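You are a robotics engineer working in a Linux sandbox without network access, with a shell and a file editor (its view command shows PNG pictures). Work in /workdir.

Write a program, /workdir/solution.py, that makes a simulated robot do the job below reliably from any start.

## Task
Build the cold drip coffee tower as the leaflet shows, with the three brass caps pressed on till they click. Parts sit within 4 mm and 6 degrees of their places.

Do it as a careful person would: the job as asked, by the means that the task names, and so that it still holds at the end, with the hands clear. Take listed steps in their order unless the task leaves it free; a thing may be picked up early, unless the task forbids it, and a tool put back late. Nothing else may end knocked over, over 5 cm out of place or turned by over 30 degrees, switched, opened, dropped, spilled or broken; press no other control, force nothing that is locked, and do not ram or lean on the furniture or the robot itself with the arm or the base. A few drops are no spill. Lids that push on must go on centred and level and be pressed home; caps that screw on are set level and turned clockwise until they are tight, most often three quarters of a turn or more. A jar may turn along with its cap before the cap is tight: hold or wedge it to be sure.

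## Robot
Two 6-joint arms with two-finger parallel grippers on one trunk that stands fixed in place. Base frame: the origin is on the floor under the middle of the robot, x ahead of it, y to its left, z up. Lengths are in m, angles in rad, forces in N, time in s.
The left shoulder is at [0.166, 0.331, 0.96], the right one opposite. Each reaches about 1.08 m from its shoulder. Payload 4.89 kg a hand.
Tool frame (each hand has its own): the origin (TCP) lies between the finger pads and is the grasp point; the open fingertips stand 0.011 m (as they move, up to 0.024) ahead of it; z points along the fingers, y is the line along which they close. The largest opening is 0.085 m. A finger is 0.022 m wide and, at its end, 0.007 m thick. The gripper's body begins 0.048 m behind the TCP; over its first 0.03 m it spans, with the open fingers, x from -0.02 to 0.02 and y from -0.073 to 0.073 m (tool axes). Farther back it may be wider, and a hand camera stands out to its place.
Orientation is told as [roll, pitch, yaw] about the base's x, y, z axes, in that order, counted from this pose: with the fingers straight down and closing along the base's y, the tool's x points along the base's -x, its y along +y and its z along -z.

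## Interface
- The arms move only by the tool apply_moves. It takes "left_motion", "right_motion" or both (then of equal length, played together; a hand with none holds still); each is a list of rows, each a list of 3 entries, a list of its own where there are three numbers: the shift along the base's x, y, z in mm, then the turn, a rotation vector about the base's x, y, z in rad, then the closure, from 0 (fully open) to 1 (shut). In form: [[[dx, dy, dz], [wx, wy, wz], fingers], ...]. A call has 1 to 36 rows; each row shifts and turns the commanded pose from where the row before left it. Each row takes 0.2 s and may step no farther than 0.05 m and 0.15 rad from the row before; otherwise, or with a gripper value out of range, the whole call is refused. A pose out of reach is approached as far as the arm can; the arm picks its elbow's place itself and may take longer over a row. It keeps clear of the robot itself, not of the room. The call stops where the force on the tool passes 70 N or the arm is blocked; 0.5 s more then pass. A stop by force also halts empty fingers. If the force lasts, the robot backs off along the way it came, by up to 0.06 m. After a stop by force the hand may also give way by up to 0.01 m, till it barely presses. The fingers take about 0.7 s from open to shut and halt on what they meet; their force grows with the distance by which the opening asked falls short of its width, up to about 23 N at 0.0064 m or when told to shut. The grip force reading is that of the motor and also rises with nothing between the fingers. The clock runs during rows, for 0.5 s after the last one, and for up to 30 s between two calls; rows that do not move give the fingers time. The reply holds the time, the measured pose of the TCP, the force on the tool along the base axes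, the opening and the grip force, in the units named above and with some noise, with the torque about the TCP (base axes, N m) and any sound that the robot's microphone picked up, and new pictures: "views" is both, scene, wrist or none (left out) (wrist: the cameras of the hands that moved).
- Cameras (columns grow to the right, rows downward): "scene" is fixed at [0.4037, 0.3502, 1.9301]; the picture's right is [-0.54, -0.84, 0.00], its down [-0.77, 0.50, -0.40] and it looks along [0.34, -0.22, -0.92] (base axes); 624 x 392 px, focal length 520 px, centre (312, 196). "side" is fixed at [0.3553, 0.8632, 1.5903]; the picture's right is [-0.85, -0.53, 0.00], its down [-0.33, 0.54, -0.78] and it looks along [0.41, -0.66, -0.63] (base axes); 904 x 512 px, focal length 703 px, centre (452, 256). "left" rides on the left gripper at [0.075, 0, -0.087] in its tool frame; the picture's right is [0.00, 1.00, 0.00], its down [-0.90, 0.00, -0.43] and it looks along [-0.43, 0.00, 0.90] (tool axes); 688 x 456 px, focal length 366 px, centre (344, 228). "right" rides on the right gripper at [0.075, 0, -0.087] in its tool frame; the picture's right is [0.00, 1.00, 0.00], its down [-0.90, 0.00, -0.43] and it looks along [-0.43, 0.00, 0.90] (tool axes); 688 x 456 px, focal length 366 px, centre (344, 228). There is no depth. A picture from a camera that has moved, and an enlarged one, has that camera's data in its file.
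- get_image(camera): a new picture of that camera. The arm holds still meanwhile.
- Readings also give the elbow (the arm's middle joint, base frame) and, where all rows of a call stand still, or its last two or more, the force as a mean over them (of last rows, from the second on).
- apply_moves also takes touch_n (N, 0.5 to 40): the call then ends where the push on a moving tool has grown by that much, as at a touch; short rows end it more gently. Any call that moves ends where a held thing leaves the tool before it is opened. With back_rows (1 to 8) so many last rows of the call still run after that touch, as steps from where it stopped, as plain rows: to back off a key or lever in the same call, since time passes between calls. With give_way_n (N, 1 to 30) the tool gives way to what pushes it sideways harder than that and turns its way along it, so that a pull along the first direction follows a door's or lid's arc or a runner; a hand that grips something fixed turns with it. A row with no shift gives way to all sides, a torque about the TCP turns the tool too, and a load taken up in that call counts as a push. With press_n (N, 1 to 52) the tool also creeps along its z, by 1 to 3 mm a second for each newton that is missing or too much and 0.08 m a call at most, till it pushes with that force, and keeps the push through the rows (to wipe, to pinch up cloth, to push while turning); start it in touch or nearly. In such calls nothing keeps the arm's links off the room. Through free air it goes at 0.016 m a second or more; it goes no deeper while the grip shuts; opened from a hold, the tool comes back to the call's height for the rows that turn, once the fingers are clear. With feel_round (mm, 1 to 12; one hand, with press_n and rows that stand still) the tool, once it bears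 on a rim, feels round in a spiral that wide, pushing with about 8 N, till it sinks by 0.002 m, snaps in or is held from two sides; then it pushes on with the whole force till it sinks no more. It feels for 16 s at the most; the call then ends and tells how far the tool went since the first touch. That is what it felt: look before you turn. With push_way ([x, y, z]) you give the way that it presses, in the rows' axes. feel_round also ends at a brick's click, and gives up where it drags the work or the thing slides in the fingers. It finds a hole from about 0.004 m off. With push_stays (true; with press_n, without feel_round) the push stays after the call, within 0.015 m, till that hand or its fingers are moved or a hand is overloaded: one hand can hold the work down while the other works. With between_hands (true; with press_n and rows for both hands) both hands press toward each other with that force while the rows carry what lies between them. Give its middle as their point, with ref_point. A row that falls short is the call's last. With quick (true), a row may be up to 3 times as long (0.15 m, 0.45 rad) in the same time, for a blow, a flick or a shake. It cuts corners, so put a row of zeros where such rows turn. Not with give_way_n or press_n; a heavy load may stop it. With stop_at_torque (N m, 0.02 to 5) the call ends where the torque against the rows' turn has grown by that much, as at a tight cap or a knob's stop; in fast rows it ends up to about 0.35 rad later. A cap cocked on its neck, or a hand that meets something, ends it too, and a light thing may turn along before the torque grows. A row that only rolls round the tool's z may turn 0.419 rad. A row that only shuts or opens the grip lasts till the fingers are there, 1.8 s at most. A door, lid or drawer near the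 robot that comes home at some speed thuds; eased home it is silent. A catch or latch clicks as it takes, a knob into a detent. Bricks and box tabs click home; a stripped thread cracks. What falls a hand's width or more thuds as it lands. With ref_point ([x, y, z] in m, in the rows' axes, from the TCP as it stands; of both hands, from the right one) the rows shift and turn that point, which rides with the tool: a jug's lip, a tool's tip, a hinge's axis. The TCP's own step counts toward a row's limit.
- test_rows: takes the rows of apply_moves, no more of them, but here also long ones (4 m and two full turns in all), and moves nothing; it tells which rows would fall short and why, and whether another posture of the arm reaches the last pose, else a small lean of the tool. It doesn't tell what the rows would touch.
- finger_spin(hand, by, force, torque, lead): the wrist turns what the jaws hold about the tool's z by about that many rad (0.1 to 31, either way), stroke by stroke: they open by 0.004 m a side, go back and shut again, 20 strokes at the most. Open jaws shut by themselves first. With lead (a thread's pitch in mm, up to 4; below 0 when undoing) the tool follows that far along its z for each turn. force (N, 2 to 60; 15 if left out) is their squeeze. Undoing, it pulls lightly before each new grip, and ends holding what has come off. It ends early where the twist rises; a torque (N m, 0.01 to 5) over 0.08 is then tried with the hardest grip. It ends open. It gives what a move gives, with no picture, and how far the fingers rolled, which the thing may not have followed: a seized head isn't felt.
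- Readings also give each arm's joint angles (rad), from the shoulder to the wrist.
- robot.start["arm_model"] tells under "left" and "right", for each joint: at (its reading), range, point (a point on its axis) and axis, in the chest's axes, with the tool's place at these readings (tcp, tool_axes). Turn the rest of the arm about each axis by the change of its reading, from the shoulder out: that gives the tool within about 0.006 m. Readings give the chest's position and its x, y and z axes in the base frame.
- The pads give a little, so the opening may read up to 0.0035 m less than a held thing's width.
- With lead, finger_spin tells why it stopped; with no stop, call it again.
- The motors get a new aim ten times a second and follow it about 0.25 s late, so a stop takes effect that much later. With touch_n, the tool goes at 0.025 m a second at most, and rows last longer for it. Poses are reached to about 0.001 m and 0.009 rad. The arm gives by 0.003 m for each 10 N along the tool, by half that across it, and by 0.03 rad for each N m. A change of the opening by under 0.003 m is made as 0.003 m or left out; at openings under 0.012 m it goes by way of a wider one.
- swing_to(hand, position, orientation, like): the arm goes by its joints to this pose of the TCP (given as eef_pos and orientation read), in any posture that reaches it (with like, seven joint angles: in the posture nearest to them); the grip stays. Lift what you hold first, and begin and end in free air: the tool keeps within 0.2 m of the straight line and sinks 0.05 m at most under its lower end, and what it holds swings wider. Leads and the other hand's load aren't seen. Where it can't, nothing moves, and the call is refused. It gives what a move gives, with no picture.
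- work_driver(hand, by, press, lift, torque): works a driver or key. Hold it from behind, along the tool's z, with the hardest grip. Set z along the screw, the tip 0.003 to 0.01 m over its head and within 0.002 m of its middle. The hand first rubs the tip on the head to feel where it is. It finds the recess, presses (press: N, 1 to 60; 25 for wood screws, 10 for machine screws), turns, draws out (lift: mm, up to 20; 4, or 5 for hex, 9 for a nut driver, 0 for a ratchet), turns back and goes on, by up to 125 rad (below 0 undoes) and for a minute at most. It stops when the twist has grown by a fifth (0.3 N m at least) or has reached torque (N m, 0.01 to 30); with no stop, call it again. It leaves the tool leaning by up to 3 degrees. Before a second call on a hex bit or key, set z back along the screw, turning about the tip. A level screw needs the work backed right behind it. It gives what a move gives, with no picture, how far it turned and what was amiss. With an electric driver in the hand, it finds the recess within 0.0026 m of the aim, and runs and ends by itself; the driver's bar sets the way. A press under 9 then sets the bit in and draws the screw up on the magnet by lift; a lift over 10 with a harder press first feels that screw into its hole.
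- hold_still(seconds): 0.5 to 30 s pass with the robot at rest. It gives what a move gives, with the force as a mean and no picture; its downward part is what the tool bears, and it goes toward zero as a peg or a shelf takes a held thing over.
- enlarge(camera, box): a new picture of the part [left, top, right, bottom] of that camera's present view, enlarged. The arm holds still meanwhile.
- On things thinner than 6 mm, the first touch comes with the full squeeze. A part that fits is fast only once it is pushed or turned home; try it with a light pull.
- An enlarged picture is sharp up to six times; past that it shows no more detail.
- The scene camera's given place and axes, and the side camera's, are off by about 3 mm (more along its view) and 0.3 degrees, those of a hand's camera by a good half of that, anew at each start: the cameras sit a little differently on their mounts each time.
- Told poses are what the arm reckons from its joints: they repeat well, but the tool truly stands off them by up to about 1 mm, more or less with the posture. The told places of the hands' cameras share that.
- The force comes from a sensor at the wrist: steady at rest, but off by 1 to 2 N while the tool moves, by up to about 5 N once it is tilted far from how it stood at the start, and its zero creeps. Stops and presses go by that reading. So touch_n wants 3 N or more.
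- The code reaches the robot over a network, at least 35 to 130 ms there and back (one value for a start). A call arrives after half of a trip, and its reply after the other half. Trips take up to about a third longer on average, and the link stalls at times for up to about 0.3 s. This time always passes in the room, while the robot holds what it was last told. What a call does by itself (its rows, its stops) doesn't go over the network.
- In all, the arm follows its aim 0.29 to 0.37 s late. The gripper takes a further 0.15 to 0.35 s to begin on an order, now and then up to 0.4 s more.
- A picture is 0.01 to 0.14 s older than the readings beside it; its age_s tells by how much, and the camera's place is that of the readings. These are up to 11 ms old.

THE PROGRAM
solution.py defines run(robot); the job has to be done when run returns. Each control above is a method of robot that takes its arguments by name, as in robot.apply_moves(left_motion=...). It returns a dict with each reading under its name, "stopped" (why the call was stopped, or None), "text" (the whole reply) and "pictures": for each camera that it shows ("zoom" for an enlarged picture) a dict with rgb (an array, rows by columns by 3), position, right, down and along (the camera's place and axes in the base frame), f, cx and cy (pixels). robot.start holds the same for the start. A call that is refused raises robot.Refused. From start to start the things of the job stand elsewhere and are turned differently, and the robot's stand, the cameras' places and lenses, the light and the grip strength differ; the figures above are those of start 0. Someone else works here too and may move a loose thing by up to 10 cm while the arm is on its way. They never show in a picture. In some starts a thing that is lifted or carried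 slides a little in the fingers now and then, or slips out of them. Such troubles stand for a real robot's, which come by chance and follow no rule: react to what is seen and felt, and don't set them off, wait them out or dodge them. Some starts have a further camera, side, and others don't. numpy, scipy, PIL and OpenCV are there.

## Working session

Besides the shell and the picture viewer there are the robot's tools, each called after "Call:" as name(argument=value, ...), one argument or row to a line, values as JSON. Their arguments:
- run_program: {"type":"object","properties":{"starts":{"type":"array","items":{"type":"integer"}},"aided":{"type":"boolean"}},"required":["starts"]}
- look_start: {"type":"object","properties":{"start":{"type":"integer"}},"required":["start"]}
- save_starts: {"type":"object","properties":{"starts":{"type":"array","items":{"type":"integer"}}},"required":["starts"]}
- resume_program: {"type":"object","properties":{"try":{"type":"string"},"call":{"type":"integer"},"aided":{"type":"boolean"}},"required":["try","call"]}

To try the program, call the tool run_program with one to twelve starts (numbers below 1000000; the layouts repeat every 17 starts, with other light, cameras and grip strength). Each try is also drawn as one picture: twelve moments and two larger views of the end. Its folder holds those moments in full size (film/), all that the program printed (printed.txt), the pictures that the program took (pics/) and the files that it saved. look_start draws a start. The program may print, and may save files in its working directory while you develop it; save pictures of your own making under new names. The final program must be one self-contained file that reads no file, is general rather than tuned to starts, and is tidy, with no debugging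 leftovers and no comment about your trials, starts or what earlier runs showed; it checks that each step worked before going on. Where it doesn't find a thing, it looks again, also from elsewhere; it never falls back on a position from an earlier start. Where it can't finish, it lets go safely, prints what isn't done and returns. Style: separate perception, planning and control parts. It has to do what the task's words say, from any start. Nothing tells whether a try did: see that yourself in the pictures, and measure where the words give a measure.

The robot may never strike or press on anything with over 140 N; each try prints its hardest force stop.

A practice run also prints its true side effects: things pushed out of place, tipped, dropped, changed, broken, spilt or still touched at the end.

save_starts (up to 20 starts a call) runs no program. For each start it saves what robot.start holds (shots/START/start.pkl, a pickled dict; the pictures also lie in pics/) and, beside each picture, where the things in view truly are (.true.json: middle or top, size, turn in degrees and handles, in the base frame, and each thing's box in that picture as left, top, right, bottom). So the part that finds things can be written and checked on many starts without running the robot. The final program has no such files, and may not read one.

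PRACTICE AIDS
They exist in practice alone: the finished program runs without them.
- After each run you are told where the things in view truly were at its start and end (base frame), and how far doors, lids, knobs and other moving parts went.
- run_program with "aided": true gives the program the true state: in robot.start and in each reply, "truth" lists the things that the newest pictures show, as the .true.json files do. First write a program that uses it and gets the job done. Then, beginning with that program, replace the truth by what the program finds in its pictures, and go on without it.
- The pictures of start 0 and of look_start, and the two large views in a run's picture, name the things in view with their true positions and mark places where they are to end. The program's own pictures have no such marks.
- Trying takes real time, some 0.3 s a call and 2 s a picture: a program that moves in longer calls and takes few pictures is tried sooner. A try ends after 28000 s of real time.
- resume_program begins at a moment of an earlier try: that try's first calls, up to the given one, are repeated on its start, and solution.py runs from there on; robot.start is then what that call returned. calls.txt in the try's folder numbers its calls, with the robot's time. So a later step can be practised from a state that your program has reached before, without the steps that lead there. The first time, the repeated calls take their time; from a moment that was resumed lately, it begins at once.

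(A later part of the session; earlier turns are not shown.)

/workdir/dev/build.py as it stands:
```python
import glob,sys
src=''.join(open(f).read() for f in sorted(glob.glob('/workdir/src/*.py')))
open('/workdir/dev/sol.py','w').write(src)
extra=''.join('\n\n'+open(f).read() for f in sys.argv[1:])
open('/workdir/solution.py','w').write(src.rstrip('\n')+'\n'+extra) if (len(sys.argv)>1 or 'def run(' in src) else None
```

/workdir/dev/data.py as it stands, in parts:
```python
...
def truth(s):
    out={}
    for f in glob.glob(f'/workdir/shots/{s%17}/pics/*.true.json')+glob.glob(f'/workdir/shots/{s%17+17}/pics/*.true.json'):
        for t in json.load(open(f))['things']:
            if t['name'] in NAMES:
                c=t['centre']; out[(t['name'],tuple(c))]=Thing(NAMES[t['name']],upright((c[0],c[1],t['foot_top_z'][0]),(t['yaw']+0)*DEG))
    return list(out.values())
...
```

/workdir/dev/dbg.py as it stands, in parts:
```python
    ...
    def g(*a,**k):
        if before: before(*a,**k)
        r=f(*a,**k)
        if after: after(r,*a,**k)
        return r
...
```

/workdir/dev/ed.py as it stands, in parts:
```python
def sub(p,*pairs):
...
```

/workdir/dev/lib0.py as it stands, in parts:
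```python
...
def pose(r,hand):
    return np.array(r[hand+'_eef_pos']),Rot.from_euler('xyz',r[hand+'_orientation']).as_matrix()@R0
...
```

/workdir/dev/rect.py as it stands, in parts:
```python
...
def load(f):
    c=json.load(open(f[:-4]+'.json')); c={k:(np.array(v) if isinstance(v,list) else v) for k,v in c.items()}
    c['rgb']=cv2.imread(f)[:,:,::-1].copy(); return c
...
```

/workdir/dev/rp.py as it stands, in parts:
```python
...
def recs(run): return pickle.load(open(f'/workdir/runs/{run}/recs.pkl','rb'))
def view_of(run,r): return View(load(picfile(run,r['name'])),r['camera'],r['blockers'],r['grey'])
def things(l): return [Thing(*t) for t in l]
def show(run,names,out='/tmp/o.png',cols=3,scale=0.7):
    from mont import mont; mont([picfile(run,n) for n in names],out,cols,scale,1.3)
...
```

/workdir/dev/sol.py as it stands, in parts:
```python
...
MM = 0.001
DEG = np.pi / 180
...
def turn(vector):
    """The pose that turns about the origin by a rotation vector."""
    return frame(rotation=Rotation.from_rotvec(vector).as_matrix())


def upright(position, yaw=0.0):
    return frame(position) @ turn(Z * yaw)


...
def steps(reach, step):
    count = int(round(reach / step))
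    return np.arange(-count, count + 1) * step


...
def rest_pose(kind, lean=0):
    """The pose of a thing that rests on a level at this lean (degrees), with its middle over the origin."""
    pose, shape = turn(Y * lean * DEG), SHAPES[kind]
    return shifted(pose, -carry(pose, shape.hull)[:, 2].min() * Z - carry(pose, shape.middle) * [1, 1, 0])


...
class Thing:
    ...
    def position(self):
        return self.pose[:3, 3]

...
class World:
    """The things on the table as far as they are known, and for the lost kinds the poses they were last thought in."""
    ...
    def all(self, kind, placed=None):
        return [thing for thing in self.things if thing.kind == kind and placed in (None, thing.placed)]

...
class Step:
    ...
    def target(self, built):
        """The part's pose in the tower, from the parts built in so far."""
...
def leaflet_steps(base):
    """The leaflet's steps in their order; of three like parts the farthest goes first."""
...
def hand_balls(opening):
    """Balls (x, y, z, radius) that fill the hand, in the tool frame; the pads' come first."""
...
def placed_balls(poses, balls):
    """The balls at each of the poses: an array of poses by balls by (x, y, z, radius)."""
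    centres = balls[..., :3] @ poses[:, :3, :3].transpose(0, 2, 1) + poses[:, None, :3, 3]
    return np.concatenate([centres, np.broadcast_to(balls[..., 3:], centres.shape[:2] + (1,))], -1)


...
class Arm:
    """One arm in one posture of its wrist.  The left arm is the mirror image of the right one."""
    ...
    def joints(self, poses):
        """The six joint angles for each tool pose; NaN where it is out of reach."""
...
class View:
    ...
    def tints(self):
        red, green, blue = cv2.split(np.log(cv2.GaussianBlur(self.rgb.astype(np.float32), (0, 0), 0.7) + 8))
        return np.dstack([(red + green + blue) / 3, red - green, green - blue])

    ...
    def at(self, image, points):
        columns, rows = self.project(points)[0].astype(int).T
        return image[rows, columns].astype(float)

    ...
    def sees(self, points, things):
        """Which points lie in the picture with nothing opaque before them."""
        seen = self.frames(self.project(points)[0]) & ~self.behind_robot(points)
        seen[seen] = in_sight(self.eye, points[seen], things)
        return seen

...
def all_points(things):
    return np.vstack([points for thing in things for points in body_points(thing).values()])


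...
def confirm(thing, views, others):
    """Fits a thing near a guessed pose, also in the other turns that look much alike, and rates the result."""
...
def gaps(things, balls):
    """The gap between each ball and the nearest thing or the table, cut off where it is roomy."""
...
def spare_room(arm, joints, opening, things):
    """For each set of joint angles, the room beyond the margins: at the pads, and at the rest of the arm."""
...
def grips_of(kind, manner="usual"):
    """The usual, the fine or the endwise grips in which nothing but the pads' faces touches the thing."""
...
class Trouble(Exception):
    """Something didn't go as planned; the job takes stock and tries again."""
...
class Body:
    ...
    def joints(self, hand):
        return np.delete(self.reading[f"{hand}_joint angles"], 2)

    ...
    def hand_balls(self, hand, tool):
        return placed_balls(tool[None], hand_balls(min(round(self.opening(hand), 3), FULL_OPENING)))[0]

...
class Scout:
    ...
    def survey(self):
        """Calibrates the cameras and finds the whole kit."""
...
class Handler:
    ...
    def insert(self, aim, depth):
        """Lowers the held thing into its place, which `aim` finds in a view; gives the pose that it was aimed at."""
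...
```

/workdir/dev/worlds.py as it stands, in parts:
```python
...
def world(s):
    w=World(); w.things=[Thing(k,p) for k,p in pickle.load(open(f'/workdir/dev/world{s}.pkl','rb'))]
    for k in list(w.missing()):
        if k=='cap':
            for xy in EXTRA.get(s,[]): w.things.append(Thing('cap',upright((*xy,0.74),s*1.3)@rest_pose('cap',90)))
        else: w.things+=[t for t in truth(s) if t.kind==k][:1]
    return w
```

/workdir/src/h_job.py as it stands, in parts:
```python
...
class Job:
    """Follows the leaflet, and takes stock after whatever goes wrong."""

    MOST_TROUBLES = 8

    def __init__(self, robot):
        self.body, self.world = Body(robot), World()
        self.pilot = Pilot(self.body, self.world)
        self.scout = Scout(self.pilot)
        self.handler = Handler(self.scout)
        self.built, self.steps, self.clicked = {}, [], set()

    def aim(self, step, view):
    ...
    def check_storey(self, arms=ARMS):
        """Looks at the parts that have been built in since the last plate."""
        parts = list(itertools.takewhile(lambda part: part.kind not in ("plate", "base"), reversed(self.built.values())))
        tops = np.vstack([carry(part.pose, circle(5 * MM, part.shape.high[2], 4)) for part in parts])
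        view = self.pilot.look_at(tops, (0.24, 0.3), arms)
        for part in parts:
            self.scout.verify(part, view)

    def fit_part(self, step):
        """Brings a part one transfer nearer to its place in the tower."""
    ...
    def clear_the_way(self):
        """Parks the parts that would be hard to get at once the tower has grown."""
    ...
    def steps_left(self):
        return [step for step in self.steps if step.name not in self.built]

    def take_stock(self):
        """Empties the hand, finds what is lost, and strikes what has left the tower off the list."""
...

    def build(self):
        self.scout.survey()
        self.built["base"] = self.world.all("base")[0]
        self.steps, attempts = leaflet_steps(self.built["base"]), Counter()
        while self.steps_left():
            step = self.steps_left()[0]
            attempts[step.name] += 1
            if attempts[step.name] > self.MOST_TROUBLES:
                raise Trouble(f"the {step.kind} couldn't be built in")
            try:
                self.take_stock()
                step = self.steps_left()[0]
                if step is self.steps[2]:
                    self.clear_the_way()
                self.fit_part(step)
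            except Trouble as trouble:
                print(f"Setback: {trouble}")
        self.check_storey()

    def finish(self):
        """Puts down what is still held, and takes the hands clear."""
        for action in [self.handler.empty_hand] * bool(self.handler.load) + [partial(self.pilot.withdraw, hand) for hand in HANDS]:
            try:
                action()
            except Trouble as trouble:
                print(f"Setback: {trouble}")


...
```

View /tmp/o.png

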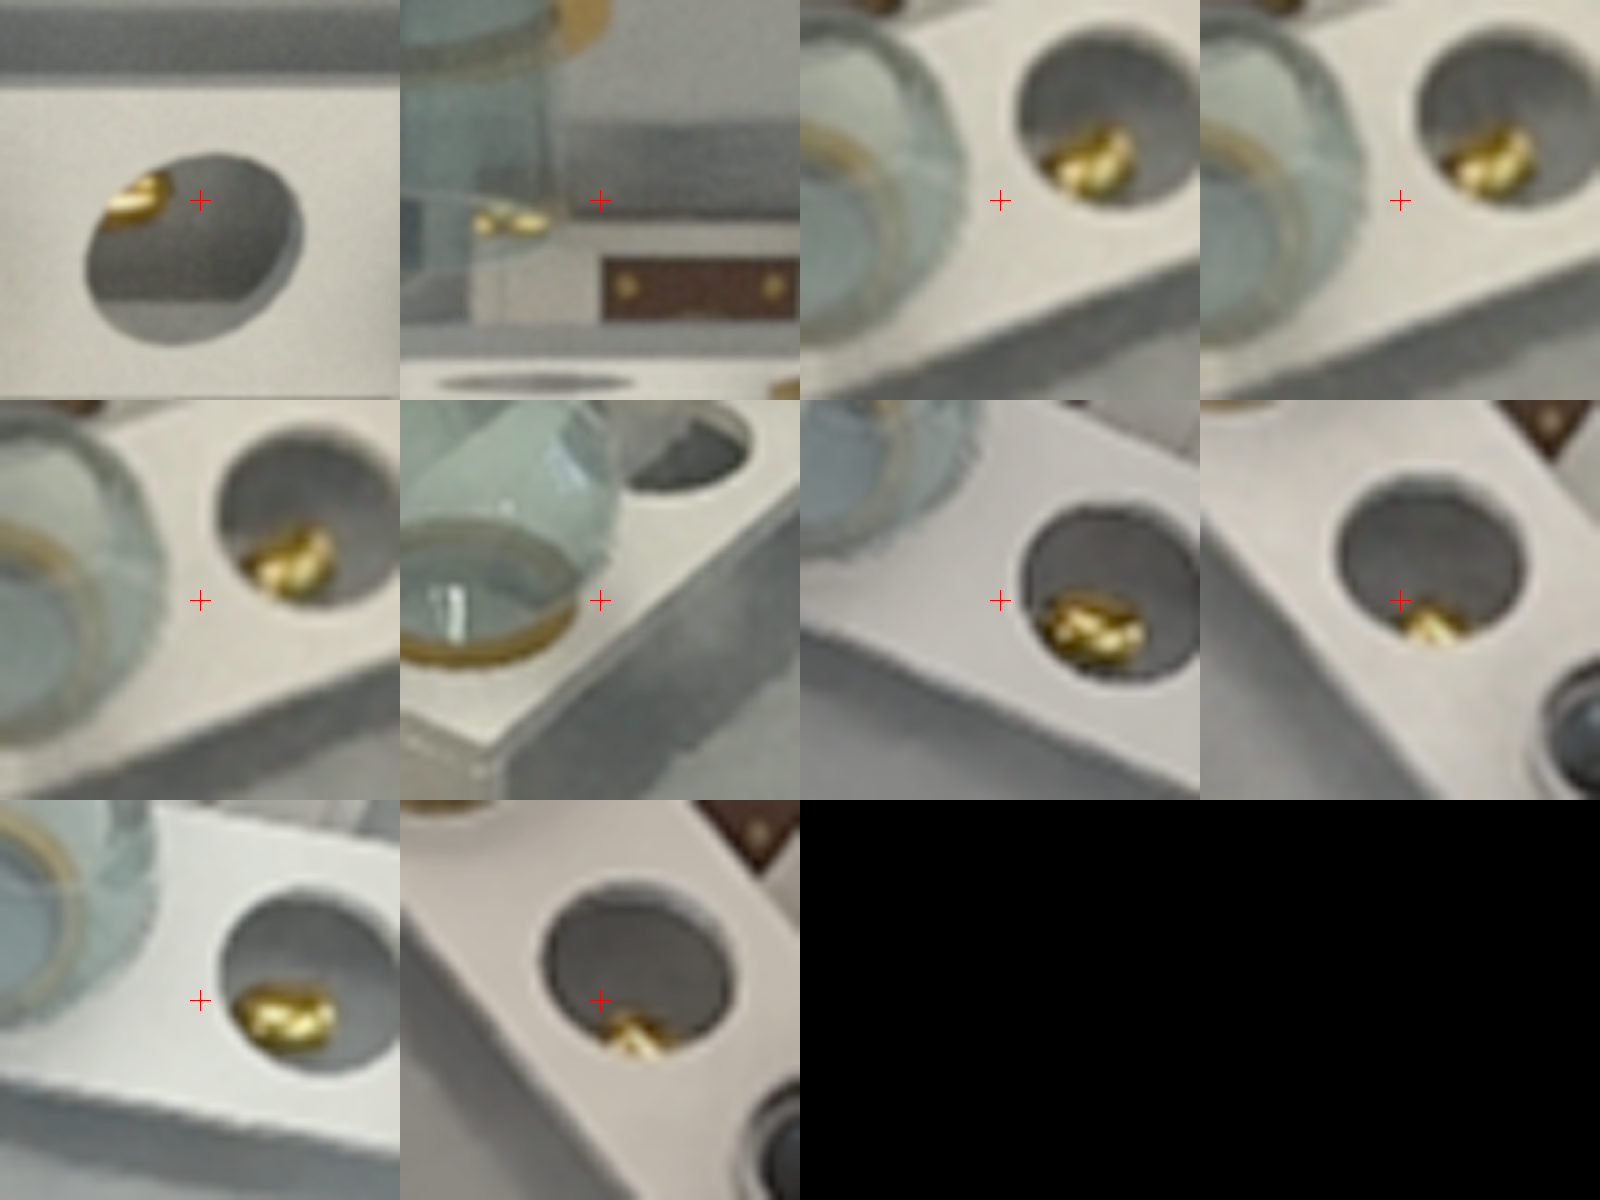

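```bash
cd /workdir; cat > /tmp/t44.py <<'E'
import sys,time; sys.path.insert(0,'/workdir/dev')
from rp import *
np.set_printoptions(precision=1,suppress=True,linewidth=170)
w=World(); w.things=[Thing(k,p) for k,p in pickle.load(open('/tmp/wbak/world11.pkl','rb'))]
w.things+=[t for t in truth(11) if t.kind=='globe'][:1]
V,m=survey(11)
vs=V['left'][1:]+V['right'][1:]
s=confirm(Thing('cap',upright((0.96,-0.272,0.74),1.5)@rest_pose('cap',90)),vs,w.things); print(s.thing.middle/MM,s.thing.pose[:3,2],s.support,s.colour,s.overlap,s.shown)
built={'base':w.all('base')[0]}
for st in leaflet_steps(built['base']):
    T=st.target(built); c=sorted(w.all(st.kind,False),key=lambda t:t.position[0])
    if not c: break
    c[0].pose=T; c[0].placed=True; built[st.name]=c[0]
pickle.dump(([(t.kind,t.pose) for t in w.things],T),open('/tmp/w11.pkl','wb'))
for yaw in (70,90,110):
  th=Thing('cap',upright((0.958,-0.272,0.74),yaw*DEG)@rest_pose('cap',90))
  for arm in (Arm('right'),Arm('right',True),Arm('left',True)):
    G=grips_of('cap','endwise')
    spins=np.array([turn(Z*s*DEG) for s in range(0,360,2)])
    tools=(th.pose@spins@np.array([g.hold for g in G])[:,None]).reshape(-1,4,4)
    J=arm.joints(tools); sp=spare_room(arm,J,G[0].width,w.things); hb=placed_balls(tools,hand_balls(G[0].width)); g=gaps(w.things,hb)
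    k=np.argsort(-g.min(1))[:4]
    print(yaw,arm,len(G))
    for i in k: print('   lean %.0f'%np.degrees(np.arccos(-tools[i,2,2])),'x',tools[i,:3,0],'gap',g[i].min()/MM,hand_balls(G[0].width)[g[i].argmin()]/MM,'spare',sp[i]/MM,J[i])
E
python /tmp/t44.py
```

```text
[ 959.9 -274.9  751. ] [-0.8  0.6  0. ] 0.21529328194789954 0.07454427083333333 1.0 1.0
70 Arm(hand='right', flipped=False) 18
   lean 68 x [ 0.4 -0.1  0.9] gap -2.159930315447134 [  8.  -59.5 -70.1   7.5] spare [ -3.2 -48.9] [ 0.1  1.3  1.1  3.6  2.  -2.9]
   lean 68 x [ 0.4 -0.1  0.9] gap -2.9654151968423696 [  8.  -59.5 -70.1   7.5] spare [ -1.6 -47.2] [ 0.1  1.3  1.2  3.6  2.  -2.9]
   lean 68 x [ 0.4 -0.1  0.9] gap -2.9963234069088376 [  8.  -59.5 -70.1   7.5] spare [ -2.3 -48. ] [ 0.1  1.3  1.2  3.6  2.  -2.9]
   lean 72 x [ 0.3 -0.1  1. ] gap -3.842502861515431 [-46.  -7. -90.  10.] spare [  3.1 -63. ] [ 0.1  1.4  1.1  3.7  2.  -3. ]
70 Arm(hand='right', flipped=True) 18
   lean 68 x [ 0.4 -0.1  0.9] gap -2.159930315447134 [  8.  -59.5 -70.1   7.5] spare [-3.2 -3.2] [ 0.1  1.2  0.9  0.1 -2.   0.2]
   lean 68 x [ 0.4 -0.1  0.9] gap -2.9654151968423696 [  8.  -59.5 -70.1   7.5] spare [-1.6 -4. ] [ 0.1  1.2  0.9  0.1 -2.   0.2]
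   lean 68 x [ 0.4 -0.1  0.9] gap -2.9963234069088376 [  8.  -59.5 -70.1   7.5] spare [-2.3 -4. ] [ 0.1  1.2  0.9  0.1 -2.   0.2]
   lean 72 x [ 0.3 -0.1  1. ] gap -3.842502861515431 [-46.  -7. -90.  10.] spare [ 3.1 -4.8] [ 0.1  1.2  0.9  0.2 -2.   0.2]
70 Arm(hand='left', flipped=True) 18
   lean 68 x [ 0.4 -0.1  0.9] gap -2.159930315447134 [  8.  -59.5 -70.1   7.5] spare [-1000. -1000.] [nan nan nan nan nan nan]
   lean 68 x [ 0.4 -0.1  0.9] gap -2.9654151968423696 [  8.  -59.5 -70.1   7.5] spare [-1000. -1000.] [nan nan nan nan nan nan]
   lean 68 x [ 0.4 -0.1  0.9] gap -2.9963234069088376 [  8.  -59.5 -70.1   7.5] spare [-1000. -1000.] [nan nan nan nan nan nan]
   lean 72 x [ 0.3 -0.1  1. ] gap -3.842502861515431 [-46.  -7. -90.  10.] spare [-1000. -1000.] [nan nan nan nan nan nan]
90 Arm(hand='right', flipped=False) 18
   lean 70 x [ 0.3 -0.   0.9] gap 0.2707386258683584 [-46.  -7. -90.  10.] spare [-1000. -1000.] [nan nan nan nan nan nan]
   lean 66 x [ 0.4 -0.   0.9] gap -0.31243723447477123 [-10.5  14.5  23.5   0.5] spare [-1000. -1000.] [nan nan nan nan nan nan]
   lean 68 x [ 0.4 -0.   0.9] gap -0.3592502531989945 [-10.5  14.5  23.5   0.5] spare [-1000. -1000.] [nan nan nan nan nan nan]
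   lean 70 x [ 0.3 -0.   0.9] gap -0.4133016607830078 [-46.  -7. -90.  10.] spare [-1000. -1000.] [nan nan nan nan nan nan]
90 Arm(hand='right', flipped=True) 18
   lean 70 x [ 0.3 -0.   0.9] gap 0.2707386258683584 [-46.  -7. -90.  10.] spare [ 3.1 -0.7] [ 0.   1.1  1.1  0.3 -1.6  0. ]
   lean 66 x [ 0.4 -0.   0.9] gap -0.31243723447477123 [-10.5  14.5  23.5   0.5] spare [-1.5 -0.4] [ 0.   1.1  1.1  0.2 -1.6  0. ]
   lean 68 x [ 0.4 -0.   0.9] gap -0.3592502531989945 [-10.5  14.5  23.5   0.5] spare [-1.6 -1.3] [ 0.   1.1  1.1  0.2 -1.6  0. ]
   lean 70 x [ 0.3 -0.   0.9] gap -0.4133016607830078 [-46.  -7. -90.  10.] spare [ 2.4 -1.4] [ 0.   1.1  1.1  0.3 -1.6  0. ]
90 Arm(hand='left', flipped=True) 18
   lean 70 x [ 0.3 -0.   0.9] gap 0.2707386258683584 [-46.  -7. -90.  10.] spare [-1000. -1000.] [nan nan nan nan nan nan]
   lean 66 x [ 0.4 -0.   0.9] gap -0.31243723447477123 [-10.5  14.5  23.5   0.5] spare [-1000. -1000.] [nan nan nan nan nan nan]
   lean 68 x [ 0.4 -0.   0.9] gap -0.3592502531989945 [-10.5  14.5  23.5   0.5] spare [-1000. -1000.] [nan nan nan nan nan nan]
   lean 70 x [ 0.3 -0.   0.9] gap -0.4133016607830078 [-46.  -7. -90.  10.] spare [-1000. -1000.] [nan nan nan nan nan nan]
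110 Arm(hand='right', flipped=False) 18
   lean 68 x [0.4 0.1 0.9] gap -2.159930315447134 [  8.   59.5 -70.1   7.5] spare [ -3.2 -49.3] [-0.1  1.3  1.3  3.7  1.2  3. ]
   lean 68 x [0.4 0.1 0.9] gap -2.622374074307423 [  8.   59.5 -70.1   7.5] spare [ -1.6 -47.6] [-0.1  1.3  1.3  3.7  1.2  3. ]
   lean 68 x [0.4 0.1 0.9] gap -2.8524622781493663 [  8.   59.5 -70.1   7.5] spare [ -2.3 -48.3] [-0.1  1.3  1.3  3.7  1.2  3. ]
   lean 72 x [0.3 0.1 1. ] gap -3.842502861515431 [-46.  -7. -90.  10.] spare [-1000. -1000.] [nan nan nan nan nan nan]
110 Arm(hand='right', flipped=True) 18
   lean 68 x [0.4 0.1 0.9] gap -2.159930315447134 [  8.   59.5 -70.1   7.5] spare [-3.2 -3.2] [-0.1  1.1  1.1  0.2 -1.2 -0.2]
   lean 68 x [0.4 0.1 0.9] gap -2.622374074307423 [  8.   59.5 -70.1   7.5] spare [-1.6 -3.6] [-0.1  1.1  1.1  0.2 -1.2 -0.2]
   lean 68 x [0.4 0.1 0.9] gap -2.8524622781493663 [  8.   59.5 -70.1   7.5] spare [-2.3 -3.9] [-0.1  1.1  1.1  0.2 -1.2 -0.2]
   lean 72 x [0.3 0.1 1. ] gap -3.842502861515431 [-46.  -7. -90.  10.] spare [ 3.1 -4.8] [-0.1  1.1  1.1  0.3 -1.1 -0.2]
110 Arm(hand='left', flipped=True) 18
   lean 68 x [0.4 0.1 0.9] gap -2.159930315447134 [  8.   59.5 -70.1   7.5] spare [-1000. -1000.] [nan nan nan nan nan nan]
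   lean 68 x [0.4 0.1 0.9] gap -2.622374074307423 [  8.   59.5 -70.1   7.5] spare [-1000. -1000.] [nan nan nan nan nan nan]
   lean 68 x [0.4 0.1 0.9] gap -2.8524622781493663 [  8.   59.5 -70.1   7.5] spare [-1000. -1000.] [nan nan nan nan nan nan]
   lean 72 x [0.3 0.1 1. ] gap -3.842502861515431 [-46.  -7. -90.  10.] spare [-1000. -1000.] [nan nan nan nan nan nan]
```

```bash
cd /workdir; cat dev/ed.py; cat > /tmp/e.py <<'E'
import sys; sys.path.insert(0,'/workdir/dev')
from ed import sub
sub('src/h_job.py',
("    MOST_TROUBLES = 8\n","    MOST_ATTEMPTS = 12\n"),
(("    def build(self):","    def finish(self):"),'''    def build(self):
        self.scout.survey()
        self.built["base"] = self.world.all("base")[0]
        self.steps, attempts = leaflet_steps(self.built["base"]), Counter()
        while attempts[len(self.built)] < self.MOST_ATTEMPTS:
            attempts[len(self.built)] += 1
            try:
                self.take_stock()
                if not self.steps_left():
                    return self.check_storey()
                if self.steps_left()[0] is self.steps[2]:
                    self.clear_the_way()
                self.fit_part(self.steps_left()[0])
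            except Trouble as trouble:
                print(f"Setback: {trouble}")
        raise Trouble("too many setbacks")

'''))
E
python /tmp/e.py; sed -n '/def build/,$p' src/h_job.py; cat /tmp/t13.out /tmp/t23.out
```

```text
def sub(p,*pairs):
    p='/workdir/'+p; s=open(p).read()
    for a,b in pairs:
        if isinstance(a,tuple):
            i=s.index(a[0]); j=s.index(a[1],i) if a[1] else len(s); s=s[:i]+b+s[j:]
        else:
            assert a in s,(p,a[:70]); s=s.replace(a,b)
    open(p,'w').write(s)
    def build(self):
        self.scout.survey()
        self.built["base"] = self.world.all("base")[0]
        self.steps, attempts = leaflet_steps(self.built["base"]), Counter()
        while attempts[len(self.built)] < self.MOST_ATTEMPTS:
            attempts[len(self.built)] += 1
            try:
                self.take_stock()
                if not self.steps_left():
                    return self.check_storey()
                if self.steps_left()[0] is self.steps[2]:
                    self.clear_the_way()
                self.fit_part(self.steps_left()[0])
            except Trouble as trouble:
                print(f"Setback: {trouble}")
        raise Trouble("too many setbacks")

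    def finish(self):
        """Puts down what is still held, and takes the hands clear."""
        for action in [self.handler.empty_hand] * bool(self.handler.load) + [partial(self.pilot.withdraw, hand) for hand in HANDS]:
            try:
                action()
            except Trouble as trouble:
                print(f"Setback: {trouble}")


def run(robot):
    job = Job(robot)
    try:
        job.build()
    except Trouble as trouble:
        print(f"Giving up: {trouble}.  Not done: {', '.join(step.name for step in job.steps_left()) or 'the check'}.")
    job.finish()cat: /tmp/t23.out: No such file or directory
```

```bash
cd /workdir; python dev/build.py dev/dbg.py; sleep 420; cat /tmp/t13.out /tmp/t23.out
```

```text
0 12s {} [] [] []
1 11s {} [] [] []
2 11s {} [('stopper', np.float64(2.6))] [] []
3 13s {} [] [] []
4 12s {} [] [] []
5 12s {'needle': 1, 'spreader': 1} [('spreader', 999)] [('spreader', array([ 1.024, -0.396,  0.74 ]), np.float64(0.56), np.float64(0.45))] []
6 13s {'needle': 1, 'cap': 2} [] [('cap', array([ 0.855, -0.198,  0.751]), np.float64(0.58), np.float64(0.91)), ('cap', array([ 1.009, -0.086,  0.751]), np.float64(0.53), np.float64(0.63))] []
7 13s {} [('spreader', np.float64(2.6)), ('chamber', np.float64(2.8))] [] []
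8 12s {'cap': 2} [('funnel', np.float64(2.9)), ('chamber', np.float64(2.9)), ('globe', np.float64(3.0))] [('cap', array([ 0.85 , -0.113,  0.751]), np.float64(0.43), np.float64(0.85)), ('cap', array([ 0.817, -0.167,  0.751]), np.float64(0.38), np.float64(0.73))] []
9 13s {'needle': 1, 'cap': 1} [] [('cap', array([ 0.668, -0.154,  0.751]), np.float64(0.59), np.float64(0.78))] []
10 13s {'needle': 1} [] [('needle', array([ 0.95 , -0.414,  0.746]), np.float64(0.54), np.float64(0.58))] []
11 12s {'needle': 1, 'cap': 1} [] [('needle', array([ 0.95 , -0.416,  0.746]), np.float64(0.66), np.float64(0.35))] []
12 13s {'needle': 1, 'cap': 1} [] [('cap', array([ 0.855, -0.245,  0.751]), np.float64(0.44), np.float64(0.59))] []
13 14s {} [] [] []
14 12s {'cap': 2} [] [('cap', array([ 0.83 , -0.103,  0.751]), np.float64(0.62), np.float64(0.91)), ('cap', array([ 0.695, -0.031,  0.751]), np.float64(0.54), np.float64(0.85))] []
15 12s {'needle': 1, 'cap': 1} [] [('needle', array([ 0.949, -0.414,  0.746]), np.float64(0.49), np.float64(0.39)), ('cap', array([ 0.814, -0.355,  0.751]), np.float64(0.77), np.float64(0.9))] []
16 13s {'carafe': 1, 'cap': 1} [('plate', np.float64(2.8)), ('carafe', 999)] [('carafe', array([ 0.648, -0.169,  0.74 ]), np.float64(0.51), np.float64(0.58)), ('cap', array([ 0.849, -0.061,  0.751]), np.float64(0.35), np.float64(0.62))] []
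0 [0.84 0.06] -89 11s upp:l0/2.2+l0/2.2 cap:FAIL[ 0.92 -0.08]>lE/4.8+r76/4.9
1 [0.84 0.14] -86 3s cap:r68/5.7 cap:rE/4.8+l90/4.8
2 [0.81 0.  ] -175 11s cap:r88/4.2+l68/4.9
3 [0.85 0.08] -90 3s upp:l0/2.1+l0/2.2
4 [0.89 0.04] 7 2s 
5 [0.88 0.05] -82 3s spr:r12/5.6+l22/2.5 upp:l0/2.2+l24/4.1
6 [ 0.85 -0.04] -83 7s upp:l4/2.3+l28/4.6 cap:l92/4.1+l68/5.0 cap:FAIL[ 1.01 -0.09]>rE/4.7+l76/4.9
7 [ 0.87 -0.07] -75 3s upp:l4/2.5+l-20/4.4
8 [0.86 0.06] -90 3s upp:l0/2.2+l0/2.5
9 [0.89 0.03] -155 2s upp:l0/2.2+l12/2.9
10 [0.83 0.02] -90 2s upp:l0/2.2+l0/2.4 cap:l-76/5.6
11 [0.83 0.03] -165 6s cap:r68/6.6[ 0.65 -0.07]>l90/4.0+l68/5.0 cap NONE
12 [0.86 0.02] -85 11s upp:l0/1.8+l4/2.6 cap:r68/5.6 cap:r92/6.3[ 0.86 -0.18]>rE/4.2+r90/4.7 needle NONE
13 [ 0.8  -0.02] -179 12s cap:r104/6.8[ 0.73 -0.16]>rE/4.1+l68/5.0 cap:rE/5.4+l76/4.7 sto:r20/6.4[ 1.04 -0.46]>r-20/7.5+r22/3.1
14 [0.87 0.04] -100 2s upp:l0/2.2+l0/2.8 cap:r76/5.6
15 [0.92 0.05] -1 3s cap:r96/4.4+l68/5.2
16 [0.86 0.09] -101 4s upp:l0/2.1+l0/2.1 cap:r90/5.6 sto:r-30/5.0+l22/3.1
```

Call:
run_program(
  starts=[0,5,13,8],
  aided=true,
)

```text
start 0: the program ran to its end; ended at 852 s after 369 calls; force stops 0; side effects: none; picture: runs/020_start0/film.png
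truly, at the start (base frame, m): tower base middle [0.841, 0.058, 0.757], turned -89.0 degrees; long post middle [0.775, 0.49, 0.831], turned -90.0 degrees; short post middle [0.775, 0.43, 0.816], turned -90.0 degrees; long post middle [0.835, 0.49, 0.831], turned -90.0 degrees; short post middle [0.835, 0.43, 0.816], turned -90.0 degrees; long post middle [0.895, 0.49, 0.831], turned -90.0 degrees; short post middle [0.895, 0.43, 0.816], turned -90.0 degrees; tower plate middle [0.75, 0.27, 0.771], turned -90.0 degrees; tower plate middle [0.96, 0.27, 0.771], turned 90.0 degrees; carafe middle [0.671, -0.061, 0.781], turned 166.0 degrees; drip funnel middle [0.95, -0.35, 0.808], turned -90.0 degrees; coffee chamber middle [0.783, -0.164, 0.78], turned -28.0 degrees; filter sieve middle [0.869, -0.29, 0.771], turned -26.0 degrees; drip spreader middle [0.8, -0.412, 0.752], turned 67.0 degrees; water globe middle [0.95, -0.165, 0.833], turned -90.0 degrees; globe stopper middle [0.643, -0.325, 0.749], turned -101.0 degrees
truly, at the end (base frame, m): tower base middle [0.841, 0.058, 0.757], turned -89.0 degrees; long post middle [0.914, 0.06, 0.841], turned -121.0 degrees; short post middle [0.914, 0.059, 0.973], turned -121.0 degrees; long post middle [0.777, -0.013, 0.841], turned -80.0 degrees; short post middle [0.776, -0.013, 0.973], turned -125.0 degrees; long post middle [0.774, 0.127, 0.841], turned -70.0 degrees; short post middle [0.773, 0.127, 0.973], turned -115.0 degrees; tower plate middle [0.842, 0.057, 0.901], turned -89.0 degrees; tower plate middle [0.841, 0.059, 1.018], turned -89.0 degrees; carafe middle [0.842, 0.058, 0.801], turned -179.0 degrees; drip funnel middle [0.842, 0.058, 0.836], turned -36.0 degrees; coffee chamber middle [0.842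, 0.057, 0.902], turned -13.0 degrees; filter sieve middle [0.842, 0.057, 0.923], turned -1.0 degrees; drip spreader middle [0.843, 0.057, 0.959], turned 106.0 degrees; water globe middle [0.843, 0.058, 1.051], turned -80.0 degrees; globe stopper middle [0.843, 0.059, 1.113], turned -71.0 degrees
built 19 t=852

start 5: the program ran to its end; ended at 517 s after 229 calls; force stops 0; side effects: none; picture: runs/020_start5/film.png
truly, at the start (base frame, m): tower base middle [0.88, 0.05, 0.757], turned -82.0 degrees; long post middle [0.775, 0.49, 0.831], turned -90.0 degrees; short post middle [0.775, 0.43, 0.816], turned -90.0 degrees; long post middle [0.835, 0.49, 0.831], turned -90.0 degrees; short post middle [0.835, 0.43, 0.816], turned -90.0 degrees; long post middle [0.895, 0.49, 0.831], turned -90.0 degrees; short post middle [0.895, 0.43, 0.816], turned -90.0 degrees; tower plate middle [0.75, 0.27, 0.771], turned -90.0 degrees; tower plate middle [0.96, 0.27, 0.771], turned 90.0 degrees; carafe middle [0.833, -0.134, 0.781], turned 49.0 degrees; drip funnel middle [0.95, -0.35, 0.808], turned -90.0 degrees; coffee chamber middle [0.95, -0.265, 0.801], turned -90.0 degrees; filter sieve middle [0.828, -0.258, 0.771], turned -88.0 degrees; drip spreader middle [1.024, -0.397, 0.752], turned 41.0 degrees; water globe middle [0.95, -0.165, 0.833], turned -90.0 degrees; globe stopper middle [0.684, -0.248, 0.749], turned -7.0 degrees
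truly, at the end (base frame, m): tower base middle [0.88, 0.05, 0.757], turned -82.0 degrees; long post middle [0.952, 0.061, 0.841], turned -125.0 degrees; short post middle [0.775, 0.43, 0.816], turned -90.0 degrees; long post middle [0.824, -0.028, 0.841], turned -80.0 degrees; short post middle [0.835, 0.43, 0.816], turned -90.0 degrees; long post middle [0.805, 0.11, 0.841], turned -76.0 degrees; short post middle [0.895, 0.43, 0.816], turned -90.0 degrees; tower plate middle [0.88, 0.051, 0.901], turned -82.0 degrees; tower plate middle [0.96, 0.27, 0.771], turned 90.0 degrees; carafe middle [0.881, 0.05, 0.801], turned 63.0 degrees; drip funnel middle [0.881, 0.051, 0.836], turned -11.0 degrees; coffee chamber middle [0.88, 0.052, 0.902], turned -99.0 degrees; filter sieve middle [0.88, 0.053, 0.923], turned -68.0 degrees; drip spreader middle [1.024, -0.397, 0.752], turned 41.0 degrees; water globe middle [0.95, -0.165, 0.833], turned -90.0 degrees; globe stopper middle [0.684, -0.248, 0.749], turned -7.0 degrees
Setback: the spreader isn't where it was
Setback: the spreader isn't where it was
Setback: the spreader isn't where it was
Setback: the spreader isn't where it was
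Setback: the spreader isn't where it was
Setback: the spreader isn't where it was
Setback: the spreader isn't where it was
Setback: the spreader isn't where it was
Setback: the spreader isn't where it was
Setback: the spreader isn't where it was
Setback: the spreader isn't where it was
Setback: the spreader isn't where it was
Giving up: too many setbacks.  Not done: spreader, short post 2, short post 1, short post 0, upper plate, cap 2, cap 1, cap 0, globe, stopper, needle.
built 8 t=517

start 13: the program ran to its end; ended at 850 s after 359 calls; force stops 0; side effects: none; picture: runs/020_start13/film.png
truly, at the start (base frame, m): tower base middle [0.795, -0.02, 0.757], turned -178.0 degrees; long post middle [0.775, 0.44, 0.831], turned -90.0 degrees; short post middle [0.775, 0.38, 0.816], turned -90.0 degrees; long post middle [0.835, 0.44, 0.831], turned -90.0 degrees; short post middle [0.835, 0.38, 0.816], turned -90.0 degrees; long post middle [0.895, 0.44, 0.831], turned -90.0 degrees; short post middle [0.895, 0.38, 0.816], turned -90.0 degrees; tower plate middle [0.75, 0.22, 0.771], turned -90.0 degrees; tower plate middle [0.96, 0.22, 0.771], turned 90.0 degrees; carafe middle [0.793, -0.194, 0.781], turned 92.0 degrees; drip funnel middle [0.95, -0.4, 0.808], turned -90.0 degrees; coffee chamber middle [0.852, -0.352, 0.78], turned 15.0 degrees; filter sieve middle [0.816, -0.45, 0.771], turned -74.0 degrees; drip spreader middle [0.726, -0.313, 0.752], turned -67.0 degrees; water globe middle [0.95, -0.215, 0.833], turned -90.0 degrees; globe stopper middle [1.039, -0.461, 0.749], turned -4.0 degrees
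truly, at the end (base frame, m): tower base middle [0.795, -0.02, 0.757], turned -178.0 degrees; long post middle [0.863, 0.047, 0.841], turned -105.0 degrees; short post middle [0.863, 0.048, 0.973], turned -120.0 degrees; long post middle [0.798, -0.093, 0.841], turned -59.0 degrees; short post middle [0.798, -0.093, 0.973], turned -115.0 degrees; long post middle [0.724, 0.043, 0.841], turned -79.0 degrees; short post middle [0.724, 0.043, 0.973], turned -110.0 degrees; tower plate middle [0.796, -0.021, 0.901], turned -178.0 degrees; tower plate middle [0.796, -0.02, 1.018], turned -178.0 degrees; carafe middle [0.796, -0.021, 0.801], turned 101.0 degrees; drip funnel middle [0.796, -0.021, 0.836], turned -40.0 degrees; coffee chamber middle [0.796, -0.021, 0.902], turned 35.0 degrees; filter sieve middle [0.797, -0.02, 0.923], turned -38.0 degrees; drip spreader middle [0.798, -0.02, 0.959], turned -48.0 degrees; water globe middle [0.796, -0.02, 1.051], turned -70.0 degrees; globe stopper middle [0.797, -0.02, 1.114], turned 36.0 degrees
built 19 t=850

start 8: the program ran to its end; ended at 841 s after 362 calls; force stops 0; side effects: none; picture: runs/020_start8/film.png
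truly, at the start (base frame, m): tower base middle [0.858, 0.055, 0.757], turned -97.0 degrees; long post middle [0.775, 0.49, 0.831], turned -90.0 degrees; short post middle [0.775, 0.43, 0.816], turned -90.0 degrees; long post middle [0.835, 0.49, 0.831], turned -90.0 degrees; short post middle [0.835, 0.43, 0.816], turned -90.0 degrees; long post middle [0.895, 0.49, 0.831], turned -90.0 degrees; short post middle [0.895, 0.43, 0.816], turned -90.0 degrees; tower plate middle [0.75, 0.27, 0.771], turned -90.0 degrees; tower plate middle [0.96, 0.27, 0.771], turned 90.0 degrees; carafe middle [0.806, -0.237, 0.781], turned -65.0 degrees; drip funnel middle [0.95, -0.35, 0.808], turned -90.0 degrees; coffee chamber middle [0.95, -0.265, 0.801], turned -90.0 degrees; filter sieve middle [0.931, -0.478, 0.771], turned -131.0 degrees; drip spreader middle [0.682, -0.307, 0.752], turned 56.0 degrees; water globe middle [0.95, -0.165, 0.833], turned -90.0 degrees; globe stopper middle [0.827, -0.364, 0.749], turned 142.0 degrees
truly, at the end (base frame, m): tower base middle [0.858, 0.055, 0.757], turned -97.0 degrees; long post middle [0.931, 0.047, 0.841], turned -120.0 degrees; short post middle [0.931, 0.047, 0.973], turned -121.0 degrees; long post middle [0.801, 0.132, 0.841], turned -70.0 degrees; short post middle [0.801, 0.132, 0.973], turned -115.0 degrees; long post middle [0.785, -0.007, 0.841], turned -80.0 degrees; short post middle [0.785, -0.007, 0.973], turned -125.0 degrees; tower plate middle [0.859, 0.056, 0.901], turned -97.0 degrees; tower plate middle [0.858, 0.056, 1.018], turned -97.0 degrees; carafe middle [0.859, 0.056, 0.801], turned -45.0 degrees; drip funnel middle [0.858, 0.056, 0.836], turned -36.0 degrees; coffee chamber middle [0.859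, 0.056, 0.902], turned -100.0 degrees; filter sieve middle [0.859, 0.056, 0.923], turned 174.0 degrees; drip spreader middle [0.859, 0.056, 0.959], turned 85.0 degrees; water globe middle [0.858, 0.055, 1.051], turned -80.0 degrees; globe stopper middle [0.857, 0.055, 1.113], turned 172.0 degrees
built 19 t=841
```

```bash
cd /workdir; grep -n "STEP spreader" runs/020_start5/log.txt | head -3; awk '/STEP spreader/{c++} c>=1 && c<=3' runs/020_start5/log.txt | cut -c1-220; for s in 0 13 8; do echo == $s; grep -E "!!|SLID|snap|thud|pop|END" runs/020_start$s/log.txt | cut -c1-200; done
```

```text
113:STEP spreader #148 t=329 real=573 cpu=24
120:STEP spreader #155 t=343 real=593 cpu=26
127:STEP spreader #162 t=359 real=616 cpu=27
STEP spreader #148 t=329 real=573 cpu=24
  plan spreader [1023.4 -396.2  752.5] r12/h42/5.7+l22/h39/2.5
      pre c0.03 right21 spreader 1 d [ 0.6 -0.2  0. ] w0.0 sup 0.66 n 0 lean 0.0 err [-0.   0.5  0.5] tilt 0
  !! #151 the spreader isn't where it was
  look [1040. -380.  752.] 37 ('right22', array([ 994.8, -302.9,  992.9])) {'spreader': 1}
      sight spreader [1024.8 -397.1  752.5] lean 0 yaw 0 sup 0.88 col 0.65 ov 0.64 err [ 0.8 -0.1  0.5] tilt 0
      sight spreader [1068.4 -250.7  752.5] lean 0 yaw 0 sup 0.52 col 0.50 ov 0.73 err [ 44.4 146.3   0.5] tilt 0
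STEP spreader #155 t=343 real=593 cpu=26
  plan spreader [1024.8 -397.1  752.5] r12/h40/5.2+l22/h39/2.5
      pre c0.05 right23 spreader 1 d [-1.   0.6  0. ] w0.0 sup 0.70 n 0 lean 0.0 err [-0.3  0.6  0.5] tilt 0
  !! #158 the spreader isn't where it was
  look [1040. -380.  752.] 37 ('right24', array([ 994.4, -302.5,  993.6])) {'spreader': 1}
      sight spreader [1024.8 -397.1  752.5] lean 0 yaw 0 sup 0.86 col 0.34 ov 0.41 err [ 0.8 -0.1  0.5] tilt 0
      sight spreader [1063.6 -247.1  753.7] lean 145 yaw -140 sup 0.51 col 0.50 ov 0.79 err [ 39.6 149.9   1.7] tilt 0
STEP spreader #162 t=359 real=616 cpu=27
  plan spreader [1024.8 -397.1  752.5] r12/h40/5.2+l22/h39/2.5
      pre c0.03 right25 spreader 1 d [-0.8  0.4  0. ] w0.0 sup 0.69 n 0 lean 0.0 err [-0.   0.3  0.5] tilt 0
  !! #165 the spreader isn't where it was
  look [1040. -380.  752.] 37 ('right26', array([ 994.4, -303.5,  993. ])) {'spreader': 1}
      sight spreader [1025.  -397.   752.5] lean 0 yaw 0 sup 0.87 col 0.70 ov 0.68 err [1.  0.  0.5] tilt 0
      sight spreader [1058.9 -251.4  752.5] lean 180 yaw 0 sup 0.45 col 0.50 ov 0.79 err [ 34.9 145.6   0.5] tilt 0
== 0
    #276 t=623 {'touch_n': 18} | stopped in row 20 (left hand): touch {'heard': 'snap'} F [0.5, -1.0, 0.0] z 1043.3
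    #294 t=667 {'touch_n': 18} | stopped in row 18 (right hand): touch {'heard': 'snap'} F [0.0, -6.7, -3.8] z 1039.0
    #310 t=706 {'touch_n': 18} | stopped in row 20 (right hand): touch {'heard': 'snap'} F [-0.1, -9.6, -5.5] z 1037.5
END #369 t=852 real=1494 cpu=45
== 13
    #245 t=564 {'touch_n': 18} | stopped in row 19 (left hand): touch {'heard': 'snap'} F [-6.3, -1.1, -2.5] z 1045.9
    #264 t=619 {'touch_n': 18} | stopped in row 15 (right hand): touch {'heard': 'snap'} F [-5.9, -0.1, 0.2] z 1039.0
    #302 t=715 {'touch_n': 18} | stopped in row 18 (left hand): touch {'heard': 'snap'} F [-7.5, -0.1, -3.6] z 1044.6
END #359 t=850 real=1496 cpu=50
== 8
    #261 t=595 {'touch_n': 18} | stopped in row 18 (right hand): touch {'heard': 'snap'} F [-1.4, -4.9, -1.7] z 1044.4
    #280 t=646 {'touch_n': 18} | stopped in row 20 (right hand): touch {'heard': 'snap'} F [1.6, -2.9, -2.2] z 1045.1
    #306 t=707 {'touch_n': 18} | stopped in row 17 (right hand): touch {'heard': 'snap'} F [1.5, -4.5, -3.3] z 1040.5
END #362 t=841 real=1498 cpu=39
```

View /workdir/runs/020_start0/film.png

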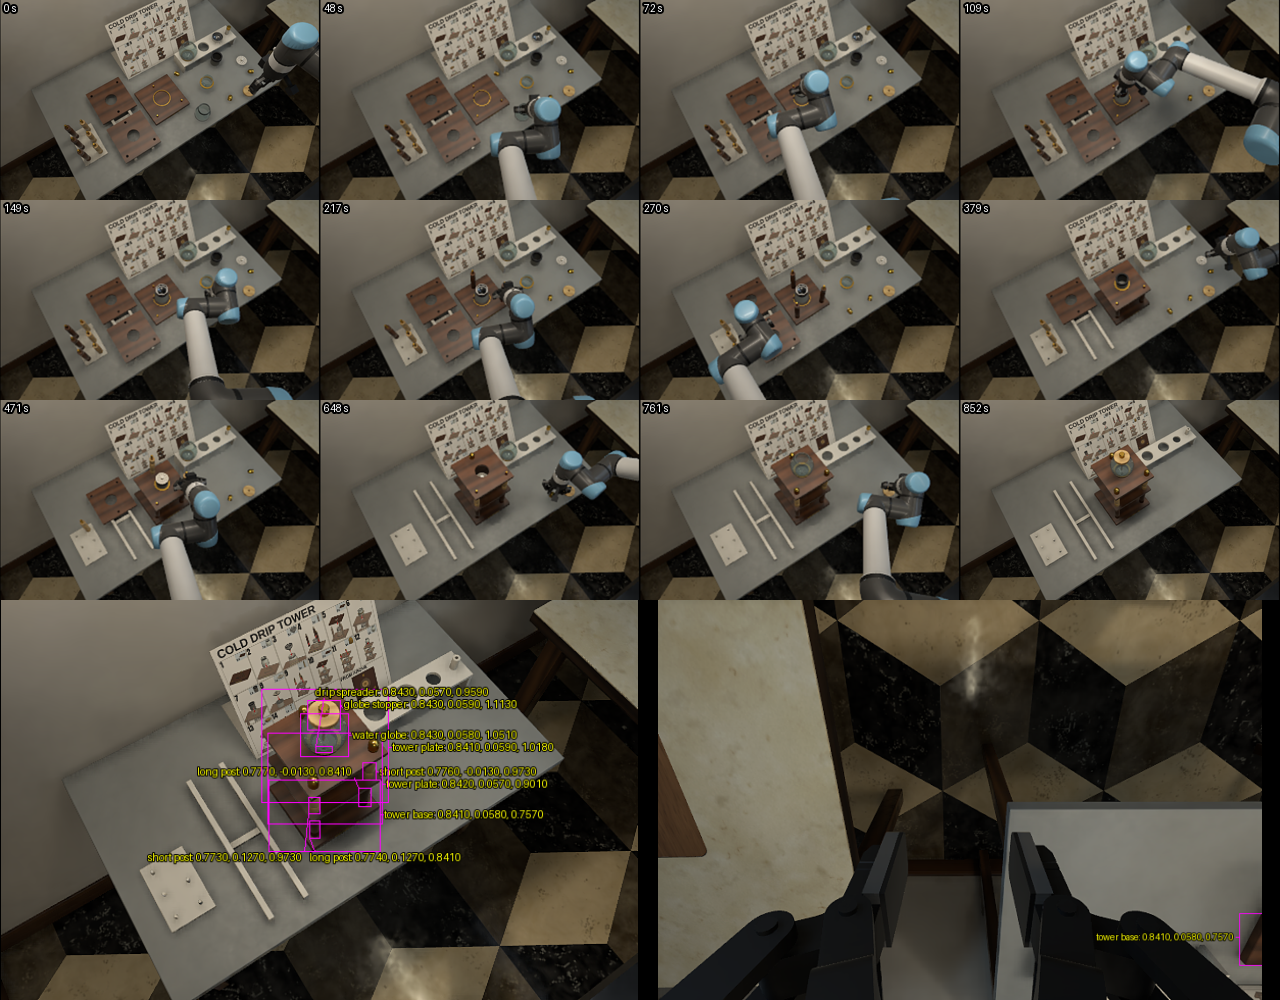

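```bash
cd /workdir; python - <<'E'
import sys; sys.path.insert(0,'dev')
from rp import *
show('020_start5',['right21','right22'],cols=2,scale=1)
R=[r for r in recs('020_start5') if r['name']=='right21'][0]; v=view_of('020_start5',R); th=things(R['parts'])[0]
p=all_points([th]); t=v.at(v.tints(),p[v.sees(p,things(R['others']))])-v.grey; print(np.percentile(t,[10,50,90],axis=0).round(2))
E
```

```text
[[-0.41 -0.01  0.02]
 [-0.14  0.03  0.04]
 [-0.07  0.05  0.06]]
```

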